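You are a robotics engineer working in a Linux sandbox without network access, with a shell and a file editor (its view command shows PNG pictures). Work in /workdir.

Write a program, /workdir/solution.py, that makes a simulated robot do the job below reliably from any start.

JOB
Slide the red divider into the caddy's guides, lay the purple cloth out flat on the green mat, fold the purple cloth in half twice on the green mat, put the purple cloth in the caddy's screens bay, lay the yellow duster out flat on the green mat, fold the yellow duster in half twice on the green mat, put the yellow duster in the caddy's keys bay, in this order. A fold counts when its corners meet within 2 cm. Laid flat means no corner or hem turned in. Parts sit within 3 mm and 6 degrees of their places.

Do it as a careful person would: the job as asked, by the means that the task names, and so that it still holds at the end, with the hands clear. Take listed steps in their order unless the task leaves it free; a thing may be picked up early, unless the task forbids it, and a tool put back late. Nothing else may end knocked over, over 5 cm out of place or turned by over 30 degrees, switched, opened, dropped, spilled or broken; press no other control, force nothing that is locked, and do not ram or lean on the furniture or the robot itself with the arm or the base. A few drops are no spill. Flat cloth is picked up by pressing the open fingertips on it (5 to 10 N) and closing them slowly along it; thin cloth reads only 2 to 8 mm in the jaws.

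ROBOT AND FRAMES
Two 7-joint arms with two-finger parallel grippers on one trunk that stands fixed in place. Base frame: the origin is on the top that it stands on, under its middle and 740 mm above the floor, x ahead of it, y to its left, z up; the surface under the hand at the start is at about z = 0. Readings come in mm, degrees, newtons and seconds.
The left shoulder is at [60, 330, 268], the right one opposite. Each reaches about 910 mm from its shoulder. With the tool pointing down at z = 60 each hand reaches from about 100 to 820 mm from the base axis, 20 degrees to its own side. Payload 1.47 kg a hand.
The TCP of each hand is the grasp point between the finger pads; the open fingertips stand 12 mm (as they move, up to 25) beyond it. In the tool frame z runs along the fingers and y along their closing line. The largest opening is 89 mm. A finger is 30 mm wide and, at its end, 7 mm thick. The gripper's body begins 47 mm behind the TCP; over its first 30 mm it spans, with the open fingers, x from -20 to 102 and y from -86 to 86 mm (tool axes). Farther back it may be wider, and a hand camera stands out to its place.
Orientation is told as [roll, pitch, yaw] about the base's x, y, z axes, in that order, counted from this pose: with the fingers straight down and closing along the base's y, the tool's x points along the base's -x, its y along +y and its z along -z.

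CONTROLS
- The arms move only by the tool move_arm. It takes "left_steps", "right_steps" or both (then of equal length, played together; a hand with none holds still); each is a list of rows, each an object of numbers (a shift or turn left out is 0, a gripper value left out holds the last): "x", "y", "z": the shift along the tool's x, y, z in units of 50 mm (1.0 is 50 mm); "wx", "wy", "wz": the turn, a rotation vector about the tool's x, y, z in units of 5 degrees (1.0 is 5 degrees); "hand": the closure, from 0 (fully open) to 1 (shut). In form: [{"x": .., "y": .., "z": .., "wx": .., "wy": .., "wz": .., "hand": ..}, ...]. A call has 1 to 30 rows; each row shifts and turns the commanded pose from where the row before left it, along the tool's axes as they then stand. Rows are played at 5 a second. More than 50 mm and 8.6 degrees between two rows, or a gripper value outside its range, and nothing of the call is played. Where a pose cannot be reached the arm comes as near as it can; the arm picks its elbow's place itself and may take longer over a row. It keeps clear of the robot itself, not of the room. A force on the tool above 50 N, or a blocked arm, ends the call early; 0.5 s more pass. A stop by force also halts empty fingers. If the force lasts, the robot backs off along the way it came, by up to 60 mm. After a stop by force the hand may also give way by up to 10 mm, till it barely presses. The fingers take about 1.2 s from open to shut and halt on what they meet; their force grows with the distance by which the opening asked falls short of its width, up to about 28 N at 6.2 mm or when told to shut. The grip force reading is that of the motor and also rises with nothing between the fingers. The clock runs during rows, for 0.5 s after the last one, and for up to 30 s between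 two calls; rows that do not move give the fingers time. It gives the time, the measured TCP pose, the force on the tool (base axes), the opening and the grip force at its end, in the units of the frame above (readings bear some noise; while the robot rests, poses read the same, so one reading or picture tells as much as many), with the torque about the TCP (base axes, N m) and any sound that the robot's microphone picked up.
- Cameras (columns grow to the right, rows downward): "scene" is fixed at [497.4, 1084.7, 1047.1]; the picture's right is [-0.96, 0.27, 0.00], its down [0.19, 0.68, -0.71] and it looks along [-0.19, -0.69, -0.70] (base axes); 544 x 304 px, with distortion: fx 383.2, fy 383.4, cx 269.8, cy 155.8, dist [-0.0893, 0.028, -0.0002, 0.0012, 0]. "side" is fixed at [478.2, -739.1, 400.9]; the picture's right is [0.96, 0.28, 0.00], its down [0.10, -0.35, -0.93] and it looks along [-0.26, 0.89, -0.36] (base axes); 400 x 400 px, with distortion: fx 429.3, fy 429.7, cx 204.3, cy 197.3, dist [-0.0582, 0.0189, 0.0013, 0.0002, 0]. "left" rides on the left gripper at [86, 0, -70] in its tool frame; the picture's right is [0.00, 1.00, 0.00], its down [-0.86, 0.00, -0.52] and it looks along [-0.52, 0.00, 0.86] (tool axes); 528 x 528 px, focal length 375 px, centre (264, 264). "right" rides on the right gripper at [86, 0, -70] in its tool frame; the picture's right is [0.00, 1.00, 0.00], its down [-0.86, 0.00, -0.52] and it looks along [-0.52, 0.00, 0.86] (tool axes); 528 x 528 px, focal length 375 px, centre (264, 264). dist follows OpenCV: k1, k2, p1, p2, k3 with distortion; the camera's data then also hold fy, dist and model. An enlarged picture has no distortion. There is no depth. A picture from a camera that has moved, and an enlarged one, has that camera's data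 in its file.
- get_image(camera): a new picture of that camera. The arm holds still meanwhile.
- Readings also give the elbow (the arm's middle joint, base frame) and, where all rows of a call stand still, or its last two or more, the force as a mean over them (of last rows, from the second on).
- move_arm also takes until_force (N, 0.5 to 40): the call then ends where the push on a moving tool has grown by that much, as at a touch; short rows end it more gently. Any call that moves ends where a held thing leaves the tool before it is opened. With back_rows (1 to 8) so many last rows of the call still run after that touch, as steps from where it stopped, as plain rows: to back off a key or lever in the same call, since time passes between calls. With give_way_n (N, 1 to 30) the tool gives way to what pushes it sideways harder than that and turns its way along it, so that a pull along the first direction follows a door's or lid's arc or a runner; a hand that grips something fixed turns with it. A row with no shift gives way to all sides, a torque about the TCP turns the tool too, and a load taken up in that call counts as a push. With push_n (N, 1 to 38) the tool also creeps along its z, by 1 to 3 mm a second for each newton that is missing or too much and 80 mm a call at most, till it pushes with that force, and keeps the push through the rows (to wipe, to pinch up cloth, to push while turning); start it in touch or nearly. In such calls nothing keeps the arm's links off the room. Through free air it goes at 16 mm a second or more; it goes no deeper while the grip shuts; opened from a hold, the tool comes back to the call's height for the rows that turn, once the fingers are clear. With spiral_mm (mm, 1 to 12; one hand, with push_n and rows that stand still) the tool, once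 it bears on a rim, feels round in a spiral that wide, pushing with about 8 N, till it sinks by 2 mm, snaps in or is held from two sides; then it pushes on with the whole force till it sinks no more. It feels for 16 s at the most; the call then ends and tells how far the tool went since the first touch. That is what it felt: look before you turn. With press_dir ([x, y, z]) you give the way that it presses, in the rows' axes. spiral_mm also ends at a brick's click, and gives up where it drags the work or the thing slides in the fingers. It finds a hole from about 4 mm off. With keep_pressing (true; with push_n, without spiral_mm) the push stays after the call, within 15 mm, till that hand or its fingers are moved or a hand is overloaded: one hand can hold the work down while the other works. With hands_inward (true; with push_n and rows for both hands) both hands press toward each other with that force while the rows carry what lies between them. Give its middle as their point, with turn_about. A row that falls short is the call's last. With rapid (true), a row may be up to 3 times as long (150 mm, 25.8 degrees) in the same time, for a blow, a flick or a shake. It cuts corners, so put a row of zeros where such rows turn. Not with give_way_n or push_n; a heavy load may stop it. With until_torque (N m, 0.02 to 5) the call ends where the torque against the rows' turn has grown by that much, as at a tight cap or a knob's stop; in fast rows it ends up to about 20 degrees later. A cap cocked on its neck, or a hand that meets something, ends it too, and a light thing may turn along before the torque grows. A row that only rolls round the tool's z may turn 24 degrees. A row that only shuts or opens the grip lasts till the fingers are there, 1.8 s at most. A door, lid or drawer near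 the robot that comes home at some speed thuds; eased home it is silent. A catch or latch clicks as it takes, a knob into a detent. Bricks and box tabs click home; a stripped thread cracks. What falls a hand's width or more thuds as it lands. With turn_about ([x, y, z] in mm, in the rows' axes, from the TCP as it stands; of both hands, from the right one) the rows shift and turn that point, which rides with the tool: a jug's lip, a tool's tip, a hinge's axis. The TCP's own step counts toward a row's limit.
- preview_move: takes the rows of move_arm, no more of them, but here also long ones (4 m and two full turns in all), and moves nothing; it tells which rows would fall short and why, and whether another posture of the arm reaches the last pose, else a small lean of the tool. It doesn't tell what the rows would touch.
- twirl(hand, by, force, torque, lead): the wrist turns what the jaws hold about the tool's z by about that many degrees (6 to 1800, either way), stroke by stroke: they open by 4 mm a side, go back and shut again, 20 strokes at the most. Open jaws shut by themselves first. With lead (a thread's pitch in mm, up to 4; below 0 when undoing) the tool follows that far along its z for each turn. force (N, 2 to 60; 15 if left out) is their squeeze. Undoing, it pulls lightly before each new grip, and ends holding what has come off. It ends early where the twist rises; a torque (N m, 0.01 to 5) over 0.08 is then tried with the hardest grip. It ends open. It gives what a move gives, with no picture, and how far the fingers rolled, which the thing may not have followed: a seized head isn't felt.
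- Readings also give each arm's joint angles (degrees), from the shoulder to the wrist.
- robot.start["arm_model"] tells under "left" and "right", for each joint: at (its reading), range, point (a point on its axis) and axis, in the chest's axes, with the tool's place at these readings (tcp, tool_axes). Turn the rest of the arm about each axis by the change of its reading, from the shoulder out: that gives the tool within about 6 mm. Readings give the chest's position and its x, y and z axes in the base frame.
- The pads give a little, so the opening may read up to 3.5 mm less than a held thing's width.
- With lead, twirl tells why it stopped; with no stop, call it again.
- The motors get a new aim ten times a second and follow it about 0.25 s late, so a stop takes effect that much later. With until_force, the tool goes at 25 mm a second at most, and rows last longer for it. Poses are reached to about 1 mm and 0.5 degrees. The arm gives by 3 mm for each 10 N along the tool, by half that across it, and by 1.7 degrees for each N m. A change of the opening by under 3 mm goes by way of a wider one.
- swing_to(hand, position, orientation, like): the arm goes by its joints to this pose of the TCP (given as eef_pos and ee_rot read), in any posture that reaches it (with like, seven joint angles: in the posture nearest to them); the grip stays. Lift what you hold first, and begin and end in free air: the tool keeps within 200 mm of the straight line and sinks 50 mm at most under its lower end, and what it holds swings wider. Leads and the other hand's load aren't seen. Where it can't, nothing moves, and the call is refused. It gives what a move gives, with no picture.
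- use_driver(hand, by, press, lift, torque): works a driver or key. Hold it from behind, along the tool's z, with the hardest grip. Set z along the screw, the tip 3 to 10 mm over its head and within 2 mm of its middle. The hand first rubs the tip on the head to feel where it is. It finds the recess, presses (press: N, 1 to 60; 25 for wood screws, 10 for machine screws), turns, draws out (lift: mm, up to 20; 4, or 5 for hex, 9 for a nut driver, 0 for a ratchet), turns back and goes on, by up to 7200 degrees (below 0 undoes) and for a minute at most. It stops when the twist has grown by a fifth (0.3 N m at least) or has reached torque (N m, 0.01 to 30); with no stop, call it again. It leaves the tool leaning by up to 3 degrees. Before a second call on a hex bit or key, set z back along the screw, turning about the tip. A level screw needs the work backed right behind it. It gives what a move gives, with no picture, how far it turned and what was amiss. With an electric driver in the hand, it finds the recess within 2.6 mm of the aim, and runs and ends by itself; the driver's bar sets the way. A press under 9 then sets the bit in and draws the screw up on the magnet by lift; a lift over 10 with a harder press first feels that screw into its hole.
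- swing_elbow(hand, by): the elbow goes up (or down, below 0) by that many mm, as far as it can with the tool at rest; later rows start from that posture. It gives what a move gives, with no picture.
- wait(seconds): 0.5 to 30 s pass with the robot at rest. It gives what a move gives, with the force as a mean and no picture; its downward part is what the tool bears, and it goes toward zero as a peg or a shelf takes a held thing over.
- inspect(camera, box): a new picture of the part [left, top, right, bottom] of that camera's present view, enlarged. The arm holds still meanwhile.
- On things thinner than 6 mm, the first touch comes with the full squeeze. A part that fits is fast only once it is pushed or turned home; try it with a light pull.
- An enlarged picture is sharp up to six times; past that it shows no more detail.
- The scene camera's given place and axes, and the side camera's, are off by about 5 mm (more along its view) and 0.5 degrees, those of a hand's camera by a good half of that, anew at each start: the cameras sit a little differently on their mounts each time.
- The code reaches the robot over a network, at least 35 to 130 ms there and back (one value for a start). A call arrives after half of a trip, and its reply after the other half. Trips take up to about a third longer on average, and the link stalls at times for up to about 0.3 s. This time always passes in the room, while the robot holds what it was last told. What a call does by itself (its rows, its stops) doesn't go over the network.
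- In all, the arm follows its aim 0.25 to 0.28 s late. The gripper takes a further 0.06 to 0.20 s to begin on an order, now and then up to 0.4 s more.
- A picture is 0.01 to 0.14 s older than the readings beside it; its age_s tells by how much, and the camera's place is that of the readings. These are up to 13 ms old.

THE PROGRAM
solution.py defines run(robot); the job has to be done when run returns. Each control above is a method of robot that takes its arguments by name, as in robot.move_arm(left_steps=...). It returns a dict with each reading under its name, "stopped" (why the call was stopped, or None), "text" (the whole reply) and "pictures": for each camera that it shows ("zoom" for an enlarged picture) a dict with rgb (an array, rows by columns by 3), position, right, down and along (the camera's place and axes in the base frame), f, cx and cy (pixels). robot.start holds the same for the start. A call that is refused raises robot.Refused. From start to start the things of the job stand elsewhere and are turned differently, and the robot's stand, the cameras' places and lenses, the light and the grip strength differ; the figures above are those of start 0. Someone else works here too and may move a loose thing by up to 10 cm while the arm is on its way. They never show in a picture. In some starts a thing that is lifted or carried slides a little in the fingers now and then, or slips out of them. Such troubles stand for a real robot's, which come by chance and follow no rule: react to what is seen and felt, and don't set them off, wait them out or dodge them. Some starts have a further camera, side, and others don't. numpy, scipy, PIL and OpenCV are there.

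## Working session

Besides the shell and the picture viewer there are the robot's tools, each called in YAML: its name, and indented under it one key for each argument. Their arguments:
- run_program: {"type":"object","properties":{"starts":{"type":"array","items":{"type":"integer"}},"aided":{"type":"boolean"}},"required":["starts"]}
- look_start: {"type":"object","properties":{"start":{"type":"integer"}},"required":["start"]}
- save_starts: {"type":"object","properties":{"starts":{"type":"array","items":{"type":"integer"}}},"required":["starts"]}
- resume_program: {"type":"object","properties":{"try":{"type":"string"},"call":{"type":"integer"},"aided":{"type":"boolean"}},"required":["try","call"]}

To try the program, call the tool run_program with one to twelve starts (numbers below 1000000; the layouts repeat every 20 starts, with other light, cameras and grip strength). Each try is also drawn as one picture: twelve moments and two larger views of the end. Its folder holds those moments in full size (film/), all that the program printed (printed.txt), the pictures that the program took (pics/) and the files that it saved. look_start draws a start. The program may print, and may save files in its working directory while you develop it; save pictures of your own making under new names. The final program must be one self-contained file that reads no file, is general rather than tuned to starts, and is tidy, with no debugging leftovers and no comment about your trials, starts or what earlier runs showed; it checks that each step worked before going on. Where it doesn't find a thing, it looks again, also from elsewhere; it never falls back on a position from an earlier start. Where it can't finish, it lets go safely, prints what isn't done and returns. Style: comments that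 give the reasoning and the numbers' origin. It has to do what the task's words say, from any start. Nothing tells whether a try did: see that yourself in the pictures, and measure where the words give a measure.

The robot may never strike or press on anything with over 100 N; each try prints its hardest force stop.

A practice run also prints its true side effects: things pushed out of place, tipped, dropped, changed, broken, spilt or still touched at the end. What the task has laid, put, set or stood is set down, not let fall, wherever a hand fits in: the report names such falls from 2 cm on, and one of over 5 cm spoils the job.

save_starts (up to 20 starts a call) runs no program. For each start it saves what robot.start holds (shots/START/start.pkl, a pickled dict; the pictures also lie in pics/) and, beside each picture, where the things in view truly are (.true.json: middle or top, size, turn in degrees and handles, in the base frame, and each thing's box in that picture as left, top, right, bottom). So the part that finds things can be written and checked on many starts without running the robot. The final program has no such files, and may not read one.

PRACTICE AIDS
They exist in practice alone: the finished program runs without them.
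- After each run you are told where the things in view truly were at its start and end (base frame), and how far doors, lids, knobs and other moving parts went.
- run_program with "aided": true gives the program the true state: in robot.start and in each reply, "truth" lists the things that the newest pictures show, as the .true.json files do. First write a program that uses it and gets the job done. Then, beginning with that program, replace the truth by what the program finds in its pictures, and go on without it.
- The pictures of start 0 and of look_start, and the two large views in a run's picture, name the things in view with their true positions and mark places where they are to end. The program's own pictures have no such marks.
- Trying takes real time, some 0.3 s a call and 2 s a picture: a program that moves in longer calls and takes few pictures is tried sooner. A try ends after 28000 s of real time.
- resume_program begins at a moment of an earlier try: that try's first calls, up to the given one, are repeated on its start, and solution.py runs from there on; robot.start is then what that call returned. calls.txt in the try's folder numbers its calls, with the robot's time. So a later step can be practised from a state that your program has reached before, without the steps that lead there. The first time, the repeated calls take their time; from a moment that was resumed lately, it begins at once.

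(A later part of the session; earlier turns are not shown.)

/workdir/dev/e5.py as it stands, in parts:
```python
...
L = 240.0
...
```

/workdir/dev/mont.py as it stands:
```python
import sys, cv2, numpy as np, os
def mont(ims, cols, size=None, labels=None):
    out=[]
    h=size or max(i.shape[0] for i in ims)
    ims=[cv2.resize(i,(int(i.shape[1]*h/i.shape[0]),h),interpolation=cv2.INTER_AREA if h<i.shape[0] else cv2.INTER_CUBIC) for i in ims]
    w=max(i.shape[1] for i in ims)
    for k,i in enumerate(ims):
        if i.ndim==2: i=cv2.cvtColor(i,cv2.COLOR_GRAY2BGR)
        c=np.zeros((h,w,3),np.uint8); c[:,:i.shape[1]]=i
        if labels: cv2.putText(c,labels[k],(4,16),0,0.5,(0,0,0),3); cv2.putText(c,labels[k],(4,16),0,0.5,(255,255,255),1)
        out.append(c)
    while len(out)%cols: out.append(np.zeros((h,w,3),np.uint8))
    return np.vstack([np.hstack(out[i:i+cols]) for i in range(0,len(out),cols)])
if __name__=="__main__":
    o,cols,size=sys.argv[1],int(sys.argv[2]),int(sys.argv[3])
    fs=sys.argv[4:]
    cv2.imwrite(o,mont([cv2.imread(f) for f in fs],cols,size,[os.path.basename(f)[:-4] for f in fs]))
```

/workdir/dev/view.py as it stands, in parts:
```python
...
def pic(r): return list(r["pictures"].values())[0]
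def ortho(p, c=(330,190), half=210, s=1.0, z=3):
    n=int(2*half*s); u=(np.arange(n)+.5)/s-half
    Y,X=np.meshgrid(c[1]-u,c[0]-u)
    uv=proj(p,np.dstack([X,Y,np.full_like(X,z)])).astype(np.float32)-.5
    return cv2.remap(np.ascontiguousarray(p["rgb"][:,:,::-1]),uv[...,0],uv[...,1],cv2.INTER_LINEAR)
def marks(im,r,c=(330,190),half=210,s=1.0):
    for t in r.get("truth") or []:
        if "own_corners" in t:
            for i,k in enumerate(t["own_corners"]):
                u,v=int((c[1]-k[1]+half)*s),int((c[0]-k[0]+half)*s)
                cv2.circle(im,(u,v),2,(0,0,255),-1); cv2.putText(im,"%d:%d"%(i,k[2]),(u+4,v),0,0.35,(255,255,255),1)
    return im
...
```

run_program:
  starts: [0,1,2,3,5,6,7,8,9,11,12,13]
  aided: true

```text
start 0: the program ran to its end; ended at 158 s after 88 calls; force stops 0; side effects: none; picture: runs/006_start0/film.png
truly, at the start (base frame, mm): red divider middle [303.0, -27.0, 34.0], turned -1.0 degrees; purple cloth middle [249.0, 497.0, 20.0], its own corners [[263.0, 506.0, 1.0], [242.0, 410.0, 1.0], [243.0, 420.0, 2.0], [193.0, 580.0, 1.0]], 21% lying open; green mat top [320.0, 190.0, 2.0], turned 90.0 degrees; caddy's screens bay top [240.0, -165.0, 4.0], turned -90.0 degrees; yellow duster middle [456.0, 494.0, 20.0], its own corners [[497.0, 484.0, 1.0], [463.0, 382.0, 1.0], [393.0, 466.0, 38.0], [493.0, 584.0, 1.0]], 28% lying open; caddy's keys bay top [420.0, -165.0, 4.0], turned -90.0 degrees; divider stand middle [303.0, -27.0, 11.0], turned -1.0 degrees; cleaning caddy middle [330.0, -165.0, 23.0], turned -90.0 degrees
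truly, at the end (base frame, mm): red divider middle [303.0, -27.0, 34.0], turned -1.0 degrees; purple cloth middle [294.0, 171.0, 15.0], its own corners [[256.0, 211.0, 3.0], [304.0, 302.0, 3.0], [412.0, 104.0, 11.0], [289.0, 81.0, 14.0]], 44% lying open; green mat top [320.0, 190.0, 2.0], turned 90.0 degrees; caddy's screens bay top [240.0, -165.0, 4.0], turned -90.0 degrees; yellow duster middle [456.0, 494.0, 20.0], its own corners [[497.0, 484.0, 1.0], [463.0, 382.0, 1.0], [393.0, 466.0, 38.0], [493.0, 584.0, 1.0]], 28% lying open; caddy's keys bay top [420.0, -165.0, 4.0], turned -90.0 degrees; cleaning caddy middle [330.0, -165.0, 23.0], turned -90.0 degrees; divider stand middle [303.0, -27.0, 11.0], turned -1.0 degrees; lead plug middle [260.0, -408.0, 7.0], turned 0.0 degrees; lead plug middle [296.0, -428.0, 7.0], turned 0.0 degrees; lead plug middle [188.0, -398.0, 7.0], turned 0.0 degrees; lead plug middle [224.0, -448.0, 7.0], turned 0.0 degrees; lead plug middle [152.0, -458.0, 7.0], turned 0.0 degrees

start 1: the program ran to its end; ended at 167 s after 93 calls; force stops 0; side effects: none; picture: runs/006_start1/film.png
truly, at the start (base frame, mm): red divider middle [203.0, -25.0, 34.0], turned -8.0 degrees; purple cloth middle [248.0, 497.0, 20.0], its own corners [[263.0, 506.0, 1.0], [242.0, 410.0, 1.0], [242.0, 420.0, 2.0], [193.0, 580.0, 1.0]], 21% lying open; green mat top [320.0, 190.0, 2.0], turned 90.0 degrees; caddy's screens bay top [240.0, -165.0, 4.0], turned -90.0 degrees; yellow duster middle [456.0, 494.0, 20.0], its own corners [[497.0, 484.0, 1.0], [463.0, 382.0, 1.0], [393.0, 466.0, 38.0], [493.0, 584.0, 1.0]], 28% lying open; caddy's keys bay top [420.0, -165.0, 4.0], turned -90.0 degrees; divider stand middle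 [203.0, -25.0, 11.0], turned -8.0 degrees; cleaning caddy middle [330.0, -165.0, 23.0], turned -90.0 degrees
truly, at the end (base frame, mm): red divider middle [203.0, -25.0, 34.0], turned -8.0 degrees; purple cloth middle [248.0, 497.0, 20.0], its own corners [[263.0, 506.0, 1.0], [242.0, 410.0, 1.0], [242.0, 420.0, 2.0], [193.0, 580.0, 1.0]], 21% lying open; green mat top [320.0, 190.0, 2.0], turned 90.0 degrees; caddy's screens bay top [240.0, -165.0, 4.0], turned -90.0 degrees; yellow duster middle [372.0, 137.0, 7.0], its own corners [[298.0, 19.0, 7.0], [451.0, 63.0, 6.0], [483.0, 270.0, 12.0], [238.0, 237.0, 3.0]], 80% lying open; caddy's keys bay top [420.0, -165.0, 4.0], turned -90.0 degrees; cleaning caddy middle [330.0, -165.0, 23.0], turned -90.0 degrees; divider stand middle [203.0, -25.0, 11.0], turned -8.0 degrees; lead plug middle [260.0, -408.0, 7.0], turned 0.0 degrees; lead plug middle [296.0, -428.0, 7.0], turned 0.0 degrees; lead plug middle [188.0, -398.0, 7.0], turned 0.0 degrees; lead plug middle [224.0, -448.0, 7.0], turned 0.0 degrees; lead plug middle [152.0, -458.0, 7.0], turned 0.0 degrees

start 2: the program ran to its end; ended at 177 s after 93 calls; force stops 0; side effects: none; picture: runs/006_start2/film.png
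truly, at the start (base frame, mm): red divider middle [270.0, -32.0, 34.0], turned -4.0 degrees; purple cloth middle [249.0, 497.0, 20.0], its own corners [[263.0, 506.0, 1.0], [242.0, 410.0, 1.0], [243.0, 420.0, 2.0], [193.0, 580.0, 1.0]], 21% lying open; green mat top [320.0, 190.0, 2.0], turned 90.0 degrees; caddy's screens bay top [240.0, -165.0, 4.0], turned -90.0 degrees; yellow duster middle [456.0, 494.0, 20.0], its own corners [[497.0, 484.0, 1.0], [463.0, 382.0, 1.0], [393.0, 466.0, 38.0], [493.0, 584.0, 1.0]], 28% lying open; caddy's keys bay top [420.0, -165.0, 4.0], turned -90.0 degrees; divider stand middle [270.0, -32.0, 11.0], turned -4.0 degrees; cleaning caddy middle [330.0, -165.0, 23.0], turned -90.0 degrees
truly, at the end (base frame, mm): red divider middle [270.0, -32.0, 34.0], turned -4.0 degrees; purple cloth middle [315.0, 141.0, 8.0], its own corners [[225.0, 277.0, 21.0], [426.0, 225.0, 10.0], [392.0, 3.0, 12.0], [233.0, 46.0, 4.0]], 75% lying open; green mat top [320.0, 190.0, 2.0], turned 90.0 degrees; caddy's screens bay top [240.0, -165.0, 4.0], turned -90.0 degrees; yellow duster middle [456.0, 494.0, 20.0], its own corners [[497.0, 484.0, 1.0], [463.0, 382.0, 1.0], [393.0, 466.0, 38.0], [493.0, 584.0, 1.0]], 28% lying open; caddy's keys bay top [420.0, -165.0, 4.0], turned -90.0 degrees; cleaning caddy middle [330.0, -165.0, 23.0], turned -90.0 degrees; divider stand middle [270.0, -32.0, 11.0], turned -4.0 degrees; lead plug middle [260.0, -408.0, 7.0], turned 0.0 degrees; lead plug middle [296.0, -428.0, 7.0], turned 0.0 degrees; lead plug middle [188.0, -398.0, 7.0], turned 0.0 degrees; lead plug middle [224.0, -448.0, 7.0], turned 0.0 degrees; lead plug middle [152.0, -458.0, 7.0], turned 0.0 degrees

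start 3: the program ran to its end; ended at 183 s after 97 calls; force stops 0; side effects: none; picture: runs/006_start3/film.png
truly, at the start (base frame, mm): red divider middle [307.0, -29.0, 34.0], turned 1.0 degrees; purple cloth middle [248.0, 497.0, 20.0], its own corners [[263.0, 506.0, 1.0], [242.0, 410.0, 1.0], [242.0, 420.0, 2.0], [193.0, 580.0, 1.0]], 21% lying open; green mat top [320.0, 190.0, 2.0], turned 90.0 degrees; caddy's screens bay top [240.0, -165.0, 4.0], turned -90.0 degrees; yellow duster middle [456.0, 494.0, 20.0], its own corners [[497.0, 484.0, 1.0], [463.0, 382.0, 1.0], [393.0, 466.0, 38.0], [493.0, 584.0, 1.0]], 28% lying open; caddy's keys bay top [420.0, -165.0, 4.0], turned -90.0 degrees; divider stand middle [307.0, -29.0, 11.0], turned 1.0 degrees; cleaning caddy middle [330.0, -165.0, 23.0], turned -90.0 degrees
truly, at the end (base frame, mm): red divider middle [294.0, -12.0, 34.0], turned 0.0 degrees; purple cloth middle [248.0, 497.0, 20.0], its own corners [[263.0, 506.0, 1.0], [242.0, 410.0, 1.0], [242.0, 420.0, 2.0], [193.0, 580.0, 1.0]], 21% lying open; green mat top [320.0, 190.0, 2.0], turned 90.0 degrees; caddy's screens bay top [240.0, -165.0, 4.0], turned -90.0 degrees; yellow duster middle [433.0, 137.0, 13.0], its own corners [[358.0, 165.0, 3.0], [411.0, 63.0, 4.0], [524.0, 151.0, 1.0], [460.0, 240.0, 3.0]], 45% lying open; caddy's keys bay top [420.0, -165.0, 4.0], turned -90.0 degrees; cleaning caddy middle [330.0, -165.0, 23.0], turned -90.0 degrees; divider stand middle [294.0, -9.0, 11.0], turned 0.0 degrees; lead plug middle [260.0, -408.0, 7.0], turned 0.0 degrees; lead plug middle [296.0, -428.0, 7.0], turned 0.0 degrees; lead plug middle [188.0, -398.0, 7.0], turned 0.0 degrees; lead plug middle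 [224.0, -448.0, 7.0], turned 0.0 degrees; lead plug middle [152.0, -458.0, 7.0], turned 0.0 degrees

start 5: the program ran to its end; ended at 144 s after 88 calls; force stops 1, the hardest at 50 N; side effects: none; picture: runs/006_start5/film.png
truly, at the start (base frame, mm): red divider middle [286.0, -30.0, 34.0], turned -1.0 degrees; purple cloth middle [248.0, 497.0, 20.0], its own corners [[263.0, 506.0, 1.0], [242.0, 410.0, 1.0], [242.0, 420.0, 2.0], [193.0, 580.0, 1.0]], 21% lying open; green mat top [320.0, 190.0, 2.0], turned 90.0 degrees; caddy's screens bay top [240.0, -165.0, 4.0], turned -90.0 degrees; yellow duster middle [456.0, 494.0, 20.0], its own corners [[497.0, 484.0, 1.0], [463.0, 382.0, 1.0], [393.0, 466.0, 38.0], [493.0, 584.0, 1.0]], 28% lying open; caddy's keys bay top [420.0, -165.0, 4.0], turned -90.0 degrees; divider stand middle [286.0, -30.0, 11.0], turned -1.0 degrees; cleaning caddy middle [330.0, -165.0, 23.0], turned -90.0 degrees
truly, at the end (base frame, mm): red divider middle [286.0, -30.0, 34.0], turned -1.0 degrees; purple cloth middle [321.0, 167.0, 8.0], its own corners [[226.0, 276.0, 26.0], [393.0, 263.0, 3.0], [402.0, 39.0, 9.0], [228.0, 64.0, 10.0]], 76% lying open; green mat top [320.0, 190.0, 2.0], turned 90.0 degrees; caddy's screens bay top [240.0, -165.0, 4.0], turned -90.0 degrees; yellow duster middle [456.0, 494.0, 20.0], its own corners [[497.0, 484.0, 1.0], [463.0, 382.0, 1.0], [393.0, 466.0, 38.0], [493.0, 584.0, 1.0]], 28% lying open; caddy's keys bay top [420.0, -165.0, 4.0], turned -90.0 degrees; cleaning caddy middle [330.0, -165.0, 23.0], turned -90.0 degrees; divider stand middle [286.0, -30.0, 11.0], turned -1.0 degrees; lead plug middle [260.0, -408.0, 7.0], turned 0.0 degrees; lead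 plug middle [296.0, -428.0, 7.0], turned 0.0 degrees; lead plug middle [188.0, -398.0, 7.0], turned 0.0 degrees; lead plug middle [224.0, -448.0, 7.0], turned 0.0 degrees; lead plug middle [152.0, -458.0, 7.0], turned 0.0 degrees

start 6: the program ran to its end; ended at 153 s after 93 calls; force stops 2, the hardest at 50 N; side effects: none; picture: runs/006_start6/film.png
truly, at the start (base frame, mm): red divider middle [260.0, -25.0, 34.0], turned -7.0 degrees; purple cloth middle [249.0, 497.0, 20.0], its own corners [[263.0, 506.0, 1.0], [242.0, 410.0, 1.0], [243.0, 420.0, 2.0], [193.0, 580.0, 1.0]], 21% lying open; green mat top [320.0, 190.0, 2.0], turned 90.0 degrees; caddy's screens bay top [240.0, -165.0, 4.0], turned -90.0 degrees; yellow duster middle [456.0, 494.0, 20.0], its own corners [[497.0, 484.0, 1.0], [463.0, 382.0, 1.0], [393.0, 466.0, 38.0], [493.0, 584.0, 1.0]], 28% lying open; caddy's keys bay top [420.0, -165.0, 4.0], turned -90.0 degrees; divider stand middle [260.0, -25.0, 11.0], turned -7.0 degrees; cleaning caddy middle [330.0, -165.0, 23.0], turned -90.0 degrees
truly, at the end (base frame, mm): red divider middle [266.0, 74.0, 8.0], turned 55.0 degrees; purple cloth middle [249.0, 497.0, 20.0], its own corners [[263.0, 506.0, 1.0], [242.0, 410.0, 1.0], [243.0, 420.0, 2.0], [193.0, 580.0, 1.0]], 21% lying open; green mat top [320.0, 190.0, 2.0], turned 90.0 degrees; caddy's screens bay top [240.0, -166.0, 4.0], turned -90.0 degrees; yellow duster middle [266.0, 142.0, 14.0], its own corners [[226.0, 72.0, 22.0], [320.0, 142.0, 3.0], [257.0, 306.0, 7.0], [309.0, 117.0, 15.0]], 37% lying open; caddy's keys bay top [420.0, -165.0, 4.0], turned -90.0 degrees; cleaning caddy middle [330.0, -166.0, 23.0], turned -90.0 degrees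; divider stand middle [260.0, -29.0, 11.0], turned 16.0 degrees; lead plug middle [260.0, -408.0, 7.0], turned 0.0 degrees; lead plug middle [296.0, -428.0, 7.0], turned 0.0 degrees; lead plug middle [188.0, -398.0, 7.0], turned 0.0 degrees; lead plug middle [224.0, -448.0, 7.0], turned 0.0 degrees; lead plug middle [152.0, -458.0, 7.0], turned 0.0 degrees

start 7: the program ran to its end; ended at 154 s after 93 calls; force stops 0; side effects: none; picture: runs/006_start7/film.png
truly, at the start (base frame, mm): red divider middle [314.0, -27.0, 34.0], turned -2.0 degrees; purple cloth middle [248.0, 497.0, 20.0], its own corners [[263.0, 506.0, 1.0], [242.0, 410.0, 1.0], [242.0, 420.0, 2.0], [193.0, 580.0, 1.0]], 21% lying open; green mat top [320.0, 190.0, 2.0], turned 90.0 degrees; caddy's screens bay top [240.0, -165.0, 4.0], turned -90.0 degrees; yellow duster middle [456.0, 494.0, 20.0], its own corners [[497.0, 484.0, 1.0], [463.0, 382.0, 1.0], [393.0, 466.0, 38.0], [493.0, 584.0, 1.0]], 28% lying open; caddy's keys bay top [420.0, -165.0, 4.0], turned -90.0 degrees; divider stand middle [314.0, -27.0, 11.0], turned -2.0 degrees; cleaning caddy middle [330.0, -165.0, 23.0], turned -90.0 degrees
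truly, at the end (base frame, mm): red divider middle [314.0, -27.0, 34.0], turned -2.0 degrees; purple cloth middle [319.0, 178.0, 9.0], its own corners [[225.0, 286.0, 20.0], [393.0, 294.0, 3.0], [407.0, 53.0, 6.0], [230.0, 76.0, 7.0]], 73% lying open; green mat top [320.0, 190.0, 2.0], turned 90.0 degrees; caddy's screens bay top [240.0, -165.0, 4.0], turned -90.0 degrees; yellow duster middle [456.0, 494.0, 20.0], its own corners [[497.0, 484.0, 1.0], [463.0, 382.0, 1.0], [393.0, 466.0, 38.0], [493.0, 584.0, 1.0]], 28% lying open; caddy's keys bay top [420.0, -165.0, 4.0], turned -90.0 degrees; cleaning caddy middle [330.0, -165.0, 23.0], turned -90.0 degrees; divider stand middle [314.0, -27.0, 11.0], turned -2.0 degrees; lead plug middle [260.0, -408.0, 7.0], turned 0.0 degrees; lead plug middle [296.0, -428.0, 7.0], turned 0.0 degrees; lead plug middle [188.0, -398.0, 7.0], turned 0.0 degrees; lead plug middle [224.0, -448.0, 7.0], turned 0.0 degrees; lead plug middle [152.0, -458.0, 7.0], turned 0.0 degrees

start 8: the program ran to its end; ended at 143 s after 97 calls; force stops 0; side effects: divider rest tipped; picture: runs/006_start8/film.png
truly, at the start (base frame, mm): red divider middle [296.0, -26.0, 34.0], turned -5.0 degrees; purple cloth middle [249.0, 497.0, 20.0], its own corners [[263.0, 506.0, 1.0], [242.0, 410.0, 1.0], [243.0, 420.0, 2.0], [193.0, 580.0, 1.0]], 21% lying open; green mat top [320.0, 190.0, 2.0], turned 90.0 degrees; caddy's screens bay top [240.0, -165.0, 4.0], turned -90.0 degrees; yellow duster middle [456.0, 494.0, 20.0], its own corners [[497.0, 484.0, 1.0], [463.0, 382.0, 1.0], [393.0, 466.0, 38.0], [493.0, 584.0, 1.0]], 28% lying open; caddy's keys bay top [420.0, -165.0, 4.0], turned -90.0 degrees; divider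 stand middle [296.0, -26.0, 11.0], turned -5.0 degrees; cleaning caddy middle [330.0, -165.0, 23.0], turned -90.0 degrees
truly, at the end (base frame, mm): red divider middle [304.0, -13.0, 5.0], turned 12.0 degrees; purple cloth middle [249.0, 497.0, 20.0], its own corners [[263.0, 506.0, 1.0], [242.0, 410.0, 1.0], [243.0, 420.0, 2.0], [193.0, 580.0, 1.0]], 21% lying open; green mat top [320.0, 190.0, 2.0], turned 90.0 degrees; caddy's screens bay top [240.0, -165.0, 4.0], turned -90.0 degrees; yellow duster middle [287.0, 143.0, 9.0], its own corners [[224.0, 294.0, 4.0], [231.0, 63.0, 3.0], [331.0, 23.0, 15.0], [384.0, 202.0, 6.0]], 58% lying open; caddy's keys bay top [420.0, -165.0, 4.0], turned -90.0 degrees; cleaning caddy middle [330.0, -165.0, 23.0], turned -90.0 degrees; divider stand middle [137.0, -26.0, 14.0], turned -4.0 degrees; lead plug middle [260.0, -408.0, 7.0], turned 0.0 degrees; lead plug middle [188.0, -398.0, 7.0], turned 0.0 degrees; lead plug middle [296.0, -428.0, 7.0], turned 0.0 degrees; lead plug middle [224.0, -448.0, 7.0], turned 0.0 degrees

start 9: the program ran to its end; ended at 156 s after 95 calls; force stops 0; side effects: none; picture: runs/006_start9/film.png
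truly, at the start (base frame, mm): red divider middle [292.0, -31.0, 34.0], turned 5.0 degrees; purple cloth middle [249.0, 497.0, 20.0], its own corners [[263.0, 506.0, 1.0], [242.0, 410.0, 1.0], [243.0, 420.0, 2.0], [193.0, 580.0, 1.0]], 21% lying open; green mat top [320.0, 190.0, 2.0], turned 90.0 degrees; caddy's screens bay top [240.0, -165.0, 4.0], turned -90.0 degrees; yellow duster middle [456.0, 494.0, 20.0], its own corners [[497.0, 484.0, 1.0], [463.0, 382.0, 1.0], [393.0, 466.0, 38.0], [493.0, 584.0, 1.0]], 28% lying open; caddy's keys bay top [420.0, -165.0, 4.0], turned -90.0 degrees; divider stand middle [292.0, -31.0, 11.0], turned 5.0 degrees; cleaning caddy middle [330.0, -165.0, 23.0], turned -90.0 degrees
truly, at the end (base frame, mm): red divider middle [293.0, -38.0, 34.0], turned 6.0 degrees; purple cloth middle [315.0, 343.0, 12.0], its own corners [[358.0, 321.0, 12.0], [256.0, 415.0, 3.0], [436.0, 353.0, 6.0], [319.0, 294.0, 5.0]], 29% lying open; green mat top [320.0, 190.0, 2.0], turned 90.0 degrees; caddy's screens bay top [240.0, -165.0, 4.0], turned -90.0 degrees; yellow duster middle [456.0, 494.0, 20.0], its own corners [[497.0, 484.0, 1.0], [463.0, 382.0, 1.0], [393.0, 466.0, 38.0], [493.0, 584.0, 1.0]], 28% lying open; caddy's keys bay top [420.0, -165.0, 4.0], turned -90.0 degrees; cleaning caddy middle [330.0, -165.0, 23.0], turned -90.0 degrees; divider stand middle [292.0, -35.0, 11.0], turned 6.0 degrees; lead plug middle [260.0, -408.0, 7.0], turned 0.0 degrees; lead plug middle [296.0, -428.0, 7.0], turned 0.0 degrees; lead plug middle [188.0, -398.0, 7.0], turned 0.0 degrees; lead plug middle [224.0, -448.0, 7.0], turned 0.0 degrees; lead plug middle [152.0, -458.0, 7.0], turned 0.0 degrees

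start 11: the program ran to its end; ended at 140 s after 97 calls; force stops 1, the hardest at 50 N; side effects: none; picture: runs/006_start11/film.png
truly, at the start (base frame, mm): red divider middle [230.0, -26.0, 34.0], turned -6.0 degrees; purple cloth middle [249.0, 497.0, 20.0], its own corners [[263.0, 506.0, 1.0], [242.0, 410.0, 1.0], [243.0, 420.0, 2.0], [193.0, 580.0, 1.0]], 21% lying open; green mat top [320.0, 190.0, 2.0], turned 90.0 degrees; caddy's screens bay top [240.0, -165.0, 4.0], turned -90.0 degrees; yellow duster middle [456.0, 494.0, 20.0], its own corners [[497.0, 484.0, 1.0], [463.0, 382.0, 1.0], [393.0, 466.0, 38.0], [493.0, 584.0, 1.0]], 28% lying open; divider stand middle [230.0, -26.0, 11.0], turned -6.0 degrees; cleaning caddy middle [330.0, -165.0, 23.0], turned -90.0 degrees
truly, at the end (base frame, mm): red divider middle [230.0, -26.0, 34.0], turned -6.0 degrees; purple cloth middle [249.0, 497.0, 20.0], its own corners [[263.0, 506.0, 1.0], [242.0, 410.0, 1.0], [243.0, 420.0, 2.0], [193.0, 580.0, 1.0]], 21% lying open; green mat top [320.0, 190.0, 2.0], turned 90.0 degrees; caddy's screens bay top [240.0, -165.0, 4.0], turned -90.0 degrees; yellow duster middle [301.0, 182.0, 5.0], its own corners [[266.0, 6.0, 16.0], [416.0, 183.0, 3.0], [269.0, 351.0, 17.0], [351.0, 193.0, 11.0]], 57% lying open; caddy's keys bay top [420.0, -165.0, 4.0], turned -90.0 degrees; cleaning caddy middle [330.0, -165.0, 23.0], turned -90.0 degrees; divider stand middle [230.0, -26.0, 11.0], turned -6.0 degrees; lead plug middle [260.0, -408.0, 7.0], turned 0.0 degrees; lead plug middle [296.0, -428.0, 7.0], turned 0.0 degrees; lead plug middle [188.0, -398.0, 7.0], turned 0.0 degrees; lead plug middle [224.0, -448.0, 7.0], turned 0.0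 degrees; lead plug middle [152.0, -458.0, 7.0], turned 0.0 degrees

start 12: the program ran to its end; ended at 86 s after 57 calls; force stops 1, the hardest at 50 N; side effects: none; picture: runs/006_start12/film.png
truly, at the start (base frame, mm): red divider middle [273.0, -20.0, 34.0], turned 2.0 degrees; purple cloth middle [249.0, 497.0, 20.0], its own corners [[263.0, 506.0, 1.0], [242.0, 410.0, 1.0], [243.0, 420.0, 2.0], [193.0, 580.0, 1.0]], 21% lying open; green mat top [320.0, 190.0, 2.0], turned 90.0 degrees; caddy's screens bay top [240.0, -165.0, 4.0], turned -90.0 degrees; yellow duster middle [456.0, 494.0, 20.0], its own corners [[497.0, 484.0, 1.0], [463.0, 382.0, 1.0], [393.0, 466.0, 38.0], [493.0, 584.0, 1.0]], 28% lying open; caddy's keys bay top [420.0, -165.0, 4.0], turned -90.0 degrees; divider stand middle [273.0, -20.0, 11.0], turned 2.0 degrees; cleaning caddy middle [330.0, -165.0, 23.0], turned -90.0 degrees
truly, at the end (base frame, mm): red divider middle [275.0, -34.0, 34.0], turned 3.0 degrees; purple cloth middle [361.0, 173.0, 4.0], its own corners [[234.0, 281.0, 20.0], [480.0, 300.0, 17.0], [484.0, 51.0, 9.0], [247.0, 62.0, 3.0]], 96% lying open; green mat top [320.0, 190.0, 2.0], turned 90.0 degrees; caddy's screens bay top [240.0, -165.0, 4.0], turned -90.0 degrees; yellow duster middle [456.0, 494.0, 20.0], its own corners [[497.0, 484.0, 1.0], [463.0, 382.0, 1.0], [393.0, 466.0, 38.0], [493.0, 584.0, 1.0]], 28% lying open; caddy's keys bay top [420.0, -165.0, 4.0], turned -90.0 degrees; cleaning caddy middle [330.0, -165.0, 23.0], turned -90.0 degrees; divider stand middle [274.0, -31.0, 11.0], turned 3.0 degrees; lead plug middle [260.0, -408.0, 7.0], turned 0.0 degrees; lead plug middle [296.0, -428.0, 7.0],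 turned 0.0 degrees; lead plug middle [188.0, -398.0, 7.0], turned 0.0 degrees; lead plug middle [224.0, -448.0, 7.0], turned 0.0 degrees; lead plug middle [152.0, -458.0, 7.0], turned 0.0 degrees

start 13: the program ran to its end; ended at 94 s after 57 calls; force stops 0; side effects: none; picture: runs/006_start13/film.png
truly, at the start (base frame, mm): red divider middle [232.0, -31.0, 34.0], turned 3.0 degrees; purple cloth middle [249.0, 497.0, 20.0], its own corners [[263.0, 506.0, 1.0], [242.0, 410.0, 1.0], [243.0, 420.0, 2.0], [193.0, 580.0, 1.0]], 21% lying open; green mat top [320.0, 190.0, 2.0], turned 90.0 degrees; caddy's screens bay top [240.0, -165.0, 4.0], turned -90.0 degrees; yellow duster middle [456.0, 494.0, 20.0], its own corners [[497.0, 484.0, 1.0], [463.0, 382.0, 1.0], [393.0, 466.0, 38.0], [493.0, 584.0, 1.0]], 28% lying open; caddy's keys bay top [420.0, -165.0, 4.0], turned -90.0 degrees; cleaning caddy middle [330.0, -165.0, 23.0], turned -90.0 degrees; divider stand middle [232.0, -31.0, 11.0], turned 3.0 degrees
truly, at the end (base frame, mm): red divider middle [232.0, -31.0, 34.0], turned 3.0 degrees; purple cloth middle [249.0, 497.0, 20.0], its own corners [[263.0, 506.0, 1.0], [242.0, 410.0, 1.0], [243.0, 420.0, 2.0], [193.0, 580.0, 1.0]], 21% lying open; green mat top [320.0, 190.0, 2.0], turned 90.0 degrees; caddy's screens bay top [240.0, -165.0, 4.0], turned -90.0 degrees; yellow duster middle [367.0, 177.0, 4.0], its own corners [[488.0, 50.0, 15.0], [472.0, 281.0, 3.0], [243.0, 307.0, 3.0], [245.0, 77.0, 3.0]], 96% lying open; caddy's keys bay top [420.0, -165.0, 4.0], turned -90.0 degrees; cleaning caddy middle [330.0, -165.0, 23.0], turned -90.0 degrees; divider stand middle [232.0, -31.0, 11.0], turned 3.0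 degrees; lead plug middle [260.0, -408.0, 7.0], turned 0.0 degrees; lead plug middle [296.0, -428.0, 7.0], turned 0.0 degrees; lead plug middle [188.0, -398.0, 7.0], turned 0.0 degrees; lead plug middle [224.0, -448.0, 7.0], turned 0.0 degrees; lead plug middle [152.0, -458.0, 7.0], turned 0.0 degrees
```

```bash
cd /workdir; for s in 0 1 2 3 5 6 7 8 9 11 12 13; do echo -n "$s: "; grep -E "PINCH|GAP|NOPLAN|REAL|limit" runs/006_start$s/log.txt | sed -E "s/'left': //; s/'right': /r/; s/PINCH /P/; s/(GAP|REAL) ([0-9]+).*/\1\2/; s/^move.*/LIMIT/" | tr '\n' ' '; echo; done; python3 dev/view.py 8 0.6 runs/006_start{0,1,2,3,5,6,7,8,9,11,12,13}/k*top.pkl
```

```text
0: P0 {7.0} P0 {2.6, r8.6} GAP197 P0 {2.2, r6.2} GAP197 P0 {9.0, r2.5} GAP212 P0 {2.4, r1.9} GAP136 REAL533 
1: P0 {0.0} P1 {3.9} P0 {1.9, r7.2} GAP200 P0 {2.3, r2.0} GAP221 P0 {2.2, r7.1} GAP172 P0 {1.4, r1.9} GAP188 REAL549 
2: P0 {8.8} P0 {4.1, r2.3} GAP262 P0 {1.9, r3.7} GAP209 P0 {2.8, r8.3} GAP214 P0 {2.2, r2.2} GAP212 REAL536 
3: P0 {0.1} P1 {3.7} P0 {2.1, r1.5} GAP252 P0 {2.1, r1.8} GAP194 P0 {2.5, r2.0} GAP177 P0 {1.7, r2.0} GAP213 REAL584 
5: P0 {4.8} P0 {6.3, r3.4} GAP247 LIMIT P0 {1.7, r2.8} GAP203 P0 {2.5, r3.4} GAP213 P0 {1.7, r1.9} GAP196 REAL405 
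6: P0 {2.5} P0 {2.1, r1.9} GAP296 LIMIT P0 {13.3, r15.3} P1 {r2.6} GAP330 LIMIT P0 {2.6, r4.6} GAP121 P0 {2.5, r3.7} GAP221 REAL483 
7: P0 {3.4} P0 {2.0, r3.1} GAP243 P0 {2.0, r2.9} GAP186 P0 {2.3, r2.1} GAP217 P0 {2.0, r2.7} GAP206 REAL419 
8: P0 {1.8} P0 {2.6, r2.8} GAP300 P0 {2.3, r2.0} GAP211 P0 {1.8, r3.4} GAP235 P0 {2.4, r0.0} P1 {r41.4} P2 {r43.0} REAL437 
9: P0 {6.8} P0 {2.8, r1.6} GAP330 P0 {0.1, r3.2} P1 {3.9} GAP232 P0 {1.5, r2.6} GAP233 P0 {1.7, r4.7} GAP330 REAL434 
11: P0 {2.9} LIMIT P0 {2.1, r2.5} GAP306 P0 {5.2, r0.1} P1 {r5.2} GAP243 P0 {0.3, r4.0} P1 {0.1} P2 {0.0} P0 {2.1, r4.1} GAP330 REAL397 
12: P0 {7.7} LIMIT P0 {1.4, r2.3} GAP330 P0 {1.7, r2.7} GAP246 REAL268 
13: P0 {2.9} P0 {2.3, r3.3} GAP286 P0 {4.4, r3.1} GAP245 REAL289 
```

View /workdir/tmp/m.png

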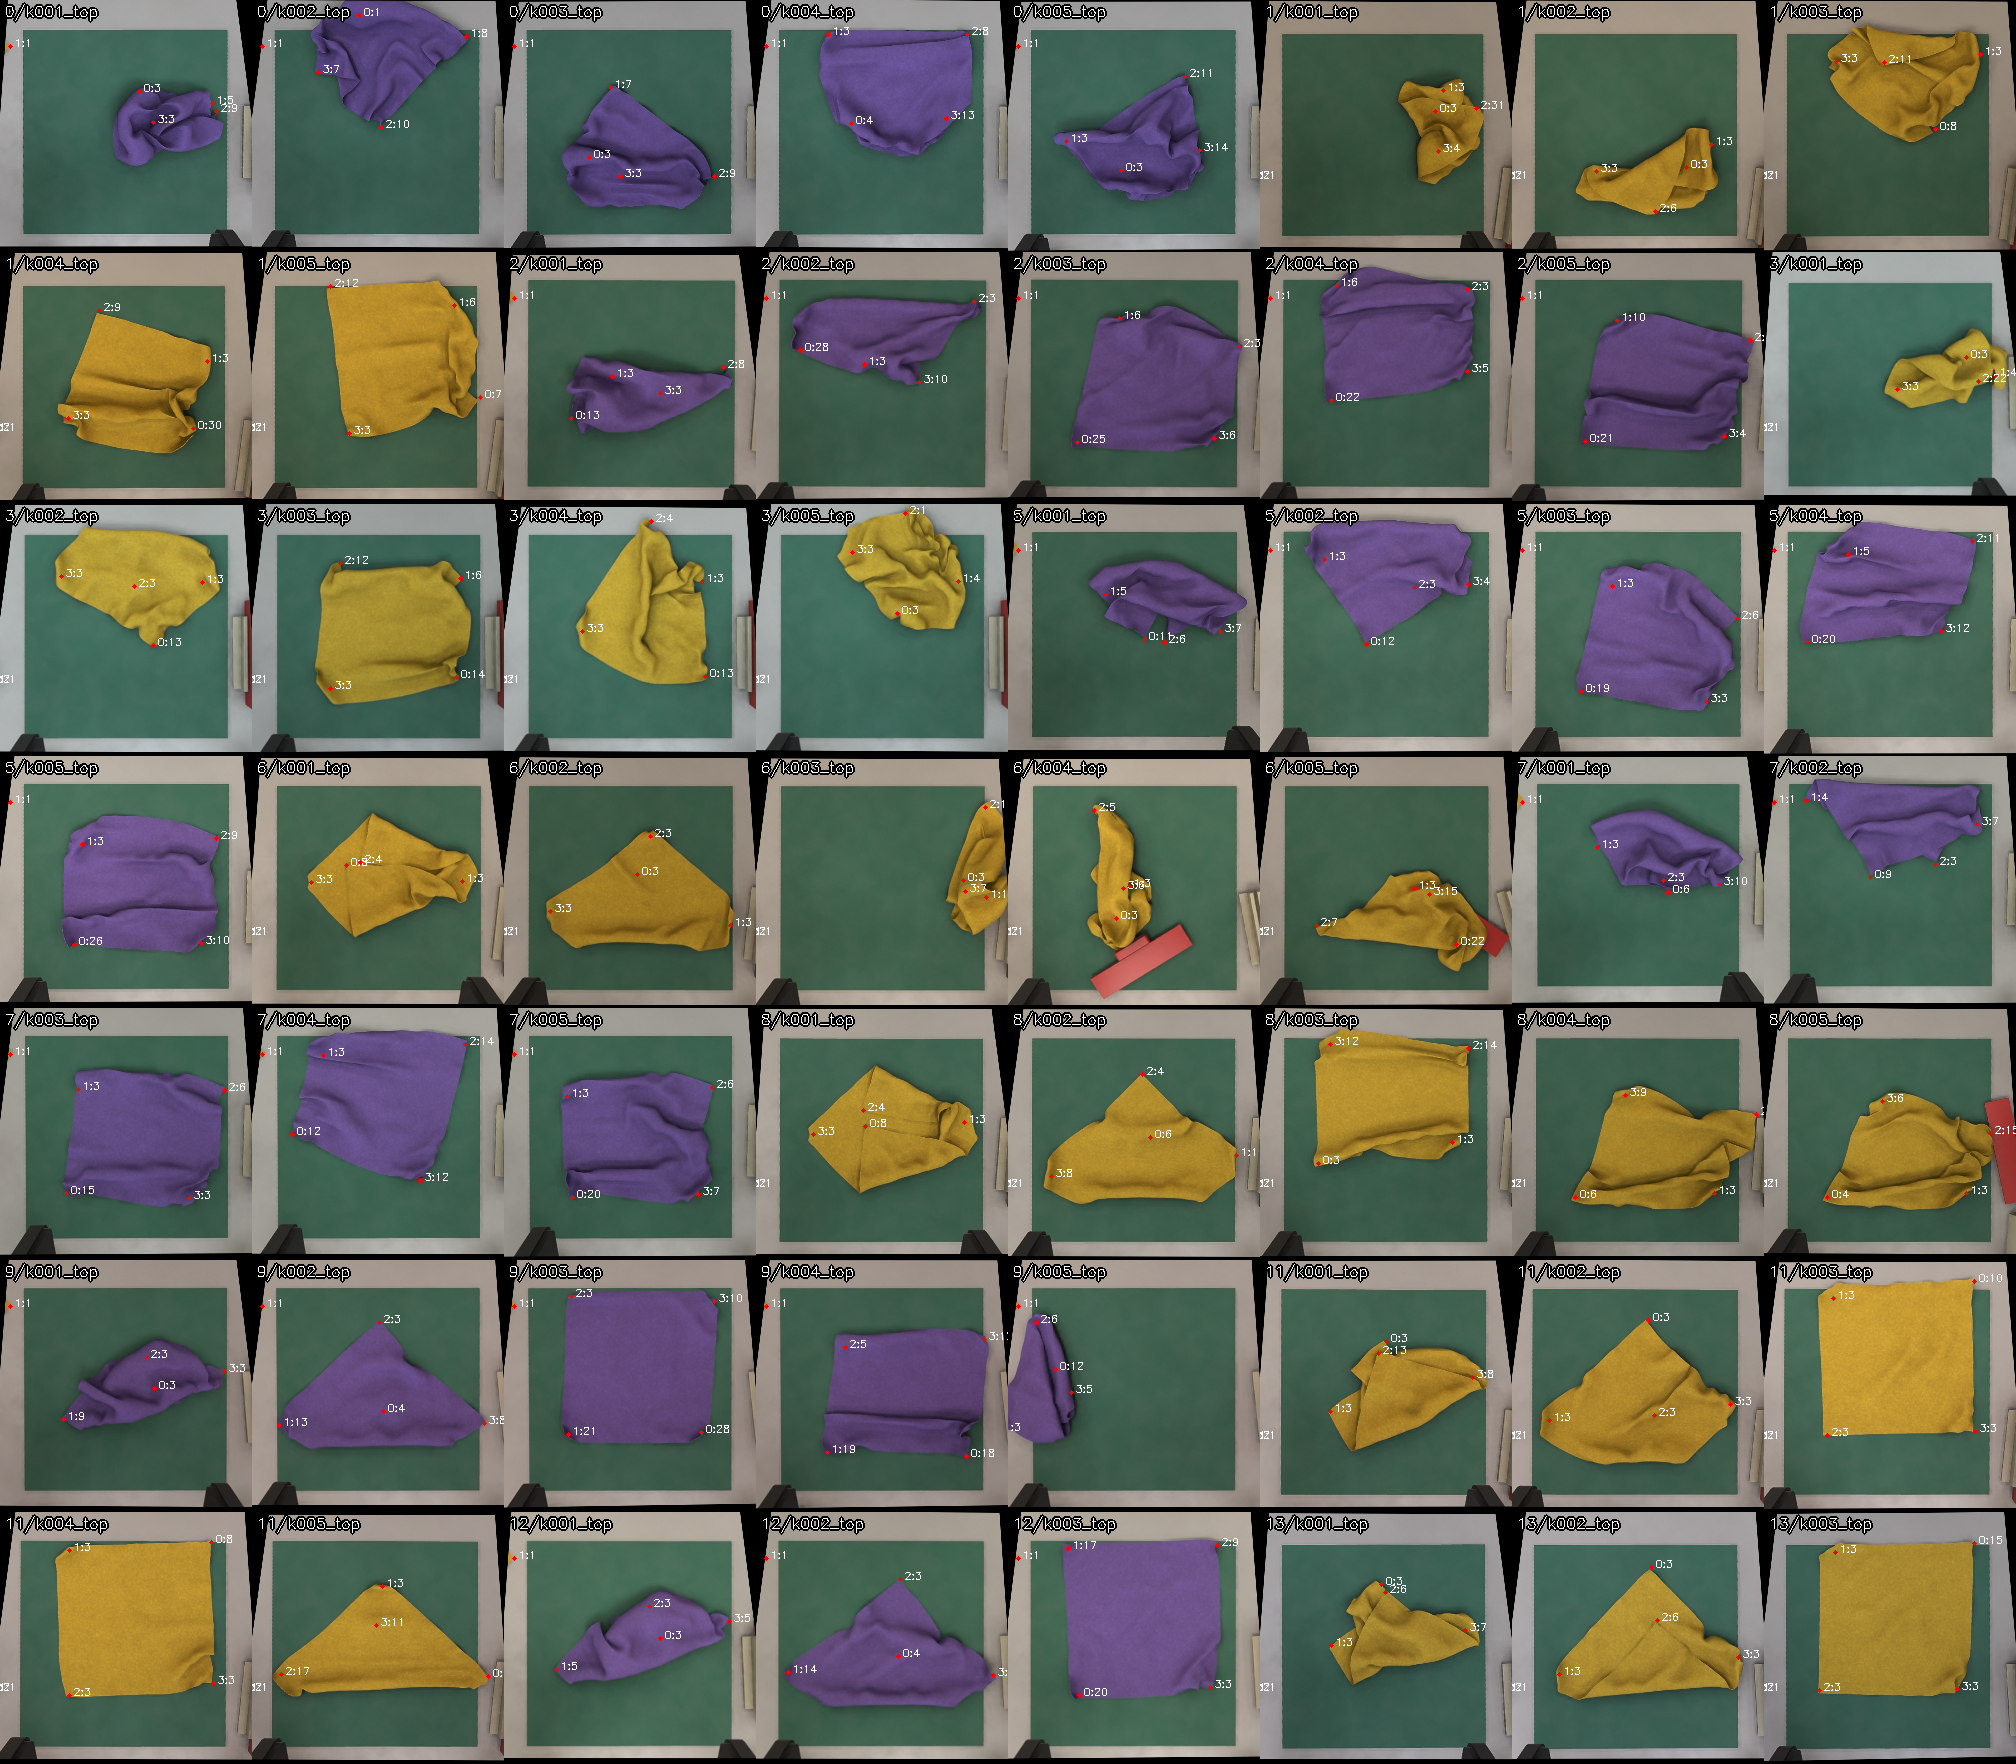

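```bash
cd /workdir; cat > dev/corners.py <<'EOF'
import sys; sys.path.insert(0,'/workdir/dev')
from view import *
ims=[];L=[]
for f in sys.argv[2:]:
    r=pickle.load(open(f,'rb'))[-1]
    t=min([t for t in r['truth'] if 'own_corners' in t],key=lambda t:abs(t['centre'][1]-190))
    for i,k in enumerate(t['own_corners']):
        ims.append(marks(cv2.convertScaleAbs(ortho(pic(r),k,45,2.6),alpha=1.3),r,k,45,2.6)); L.append(f.split('_start')[1][:-8])
cv2.imwrite('/workdir/tmp/m.png',mont(ims,int(sys.argv[1]),None,L))
EOF
python3 dev/corners.py 8 runs/006_start{9,11}/k00{3,4}_top.pkl runs/006_start{12,13}/k003_top.pkl runs/006_start7/k00{4,5}_top.pkl; grep -h -B1 limit runs/006*/log.txt | cut -c1-260; tail -n 22 runs/006_start12/log.txt | cut -c1-250
```

```text
move 12 t=36.6 real=4.4 l [ 286.6  270.2   28.1 -192.3    0.2   -0.1] e[ 1.9 -0.6 -2.9] F[-0.8, 0.0, -0.1] o46.2 r [ 337.5   34.4   30.6 -203.5    0.1    0.2] e[ 0.7 -1.9 -0.4] F[-0.1, -0.8, -0.3] o45.9 
move 9 t=39.5 real=13.2 l [ 289.8  281.5   27.8 -192.3    0.     0.2] e[ 2.7 -0.6 -3.2] F[0.7, -0.7, -0.2] o2.1 r [ 334.7   28.2   29.2 -203.5   -0.4   -0.7] e[ 2.6  2.4 -1.8] F[-0.7, 0.4, 2.2] o2.5 stopped in row 9 (left hand): the force on the tool passed it
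--
move 11 t=37.3 real=5.5 l [ 279.8  299.4   28.9 -178.2    0.1    0.2] e[ 0.8  0.4 -2.1] F[-0.5, -0.1, 0.1] o46.3 r [ 353.1   37.2   30.8 -156.1   -0.1    0.1] e[-0.5 -0.8 -0.2] F[-0.2, 0.2, -0.3] o46.4 
move 15 t=41.1 real=23.3 l [ 279.9  310.6   27.8 -178.4   -0.1    0.7] e[ 1.2  0.1 -3.2] F[-2.1, -0.4, 8.0] o1.4 r [ 357.7   30.    28.5 -155.8   -0.    -0.4] e[-0.6  2.5 -2.5] F[-1.2, 1.4, 1.5] o2.3 stopped in row 15 (left hand): the force on the tool passed 
--
move 15 t=63.4 real=4.6 l [ 324.   219.    30.6 -106.    -0.    -0.1] e[ 0.2  0.  -0.4] F[0.5, -0.6, 0.1] o46.4 r [ 441.3   61.1   30.5 -177.6    0.3    0.3] e[-0.2 -0.7 -0.5] F[-0.5, -0.6, 0.6] o46.0 
move 9 t=66.3 real=10.6 l [ 347.1  212.4   27.7 -105.8   -0.1    0.1] e[ 1.2 -0.1 -3.3] F[-0.7, 1.3, 8.1] o1.7 r [ 441.5   82.8   28.4 -177.8    0.4    0.2] e[ 0.9 -2.  -2.6] F[-0.4, -0.8, 1.7] o2.8 stopped in row 9 (left hand): the force on the tool passed it
--
move 25 t=60.6 real=7.8 l [289.6 317.7  29.6 -22.6   0.1  -0.1] e[ 1.   1.9 -1.4] F[0.0, 0.3, 0.1] o45.4 r [ 400.1  150.8   29.3 -101.    -0.1    0.4] e[-0.3 -2.6 -1.7] F[-0.4, -0.3, -1.0] o46.5 
move 9 t=62.3 real=5.9 l [286.6 310.1  28.2 -22.8   0.1   0.6] e[ 6.8 15.6 -2.8] F[-0.3, 0.0, -0.2] o13.3 r [ 391.   153.7   28.4 -100.6    0.3    0.1] e[13.2 -4.  -2.6] F[0.0, -2.1, 1.5] o15.3 stopped in row 6 (left hand): the force on the tool passed its lim
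--
PLAN 0.46110400025425946 {'left': {'p': array([242.3,  36.1]), 'n': array([1. , 0.1]), 'a': np.float64(55.71774147967564)}, 'right': {'p': array([340.8, -17.1]), 'n': array([-0.3,  1. ]), 'a': np.float64(78.39623970890199)}} {'left': -86.10597761555215, 'right
move 17 t=96.5 real=8.5 l [260.4  40.3  52.  -83.2  -3.    0.9] e[ 3.1  3.1 21. ] F[-0.9, 1.4, 2.2] o51.3 r [ 335.9  -18.1   28.  -165.6    1.     2.2] e[ -0.9 -15.4  -3. ] F[2.5, -0.7, -0.1] o46.2 stopped in row 17 (left hand): the force on the tool passed it
move 18 t=52.8 real=15.0 l [ 270.8  337.2   37.2 -194.1   -0.1    0.3] e[-0.9 -0.8 -1.4] F[0.0, -0.7, 0.4] o2.0 r [ 271.8   13.3   37.8 -171.9   -0.1   -0.4] e[ 0.1  1.3 -0.8] F[-0.3, 1.9, 0.6] o2.3 
move 3 t=54.7 real=4.9 l [ 271.1  338.    99.6 -194.1   -0.2    0.4] e[-0.6  0.  -0.4] F[-0.6, -0.6, -0.3] o39.7 r [ 273.6   11.8   98.9 -171.9   -0.2   -0.5] e[ 1.9 -0.2 -1.1] F[-0.6, -0.4, 0.7] o40.4 
move 4 t=56.1 real=1.2 r [ 328.8 -118.4  198.9 -149.9   -0.2   -0.5] e[-1.2  1.6 -1.1] F[-0.1, -0.3, 0.6] o40.4 
move 8 t=58.2 real=2.3 l [ 291.9  250.1  358.2 -180.1  -19.    -0.2] e[0.4 0.1 2.4] F[-0.6, -0.1, 0.7] o88.6 
move 4 t=59.7 real=1.0 l [ 291.4  126.9  353.9 -180.2  -19.    -0.1] e[-0.1 -3.1 -1.9] F[0.2, 0.2, 0.2] o88.6 
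   TRUTH [[300, 163, 4], [273, 346, 14], [427, 159, 3], [267, 5, 25]] open 0.63 top 26.0 mid [284.0, 172.0, 9.0] {}
PLAN 109.08796716338585 {'left': {'p': array([271.2, 352.5]), 'n': array([-0., -1.]), 'a': np.float64(73.71553839179863)}, 'right': {'p': array([426.7, 159.9]), 'n': array([-1. ,  0.1]), 'a': np.float64(87.55166491942809)}} {'left': -180.594371020308
move 12 t=62.9 real=3.4 l [ 269.8  336.5   30.1 -180.6   -0.1   -0.3] e[-1.2 -1.  -0.9] F[-0.2, -0.1, -0.3] o46.5 r [412.5 161.6  29.9 -96.8  -0.   -0.2] e[ 0.7 -0.  -1.1] F[-0.4, -0.4, -0.5] o46.4 
move 15 t=66.4 real=10.7 l [ 271.6  347.8   28.  -180.9   -0.1    0. ] e[ 0.5 -1.2 -3. ] F[2.4, -3.5, 2.0] o1.7 r [420.4 163.9  27.9 -96.4   0.4  -0.1] e[-2.8  3.6 -3.1] F[-6.8, 0.0, 8.9] o2.7 
PINCH 0 {'left': 1.7, 'right': 2.7}
move 14 t=69.9 real=16.5 l [ 354.4  293.5  318.8 -219.5    0.1   -0.1] e[-0.6 -2.7 -1.2] F[0.2, -3.7, 0.0] o1.7 r [ 355.2   54.6  316.1 -135.3   -0.1   -0.3] e[ 0.2  0.8 -3.9] F[-0.1, 4.2, 0.4] o2.2 
move 15 t=71.3 real=8.3 l [ 355.   297.9  318.2 -219.9    0.2    0.4] e[  0.  -42.1  -1.8] F[-0.3, -3.4, -0.2] o2.0 r [ 355.1   51.4  316.3 -135.1   -0.1   -0.5] e[ 0.1 41.4 -3.7] F[0.4, 2.8, -0.4] o1.9 stopped in row 4 (left hand): the force on the 
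GAP 246.5000202839748
   TRUTH [[337, 287, 62], [359, 294, 308], [354, 50, 289], [329, 68, 49]] open 0.12 top 308.0 mid [356.0, 178.0, 176.0] {}
move 8 t=73.5 real=9.0 l [ 353.9  293.6  298.3 -219.3    0.     0. ] e[-1.1  2.3 -1.7] F[-0.1, -1.0, -0.2] o1.5 r [ 355.8   56.9  295.9 -136.     0.2    0.1] e[ 0.8 -1.8 -4.1] F[-0.1, -0.4, 0.0] o1.4 
move 19 t=77.9 real=12.0 l [ 460.7  298.2   44.  -219.6    0.1    0.2] e[-0.1  1.9  2.3] F[0.0, -3.2, -0.1] o2.1 r [ 462.5   51.3   40.1 -135.7    0.1   -0.3] e[ 1.8 -2.4 -1.6] F[-0.9, 4.1, 0.6] o1.8 
move 3 t=80.0 real=3.5 l [ 460.6  299.   102.1 -219.1   -0.3   -0.2] e[-0.1  2.7  2.1] F[-0.1, 0.2, 0.2] o39.9 r [ 461.7   49.1   99.4 -135.8   -0.2    0.1] e[ 0.9 -4.6 -0.6] F[0.3, -0.1, -0.2] o40.0 
move 6 t=81.8 real=4.3 r [ 330.  -122.5  199.3 -150.5   -0.3   -0.1] e[ 0.  -2.5 -0.7] F[0.2, 0.6, 0.1] o40.0 
move 8 t=84.0 real=3.5 l [ 290.8  250.5  356.8 -179.7  -19.5   -0.6] e[-0.7  0.5  1. ] F[0.9, -0.5, -0.1] o88.3 
move 4 t=85.4 real=1.7 l [ 290.7  130.   354.  -179.8  -19.4   -0.5] e[-0.8  0.  -1.8] F[-0.1, 0.1, 1.2] o88.3 
   TRUTH [[234, 281, 20], [480, 300, 17], [484, 51, 9], [247, 62, 3]] open 0.96 top 20.0 mid [361.0, 173.0, 4.0] {}
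REAL 268.3298091888428
```

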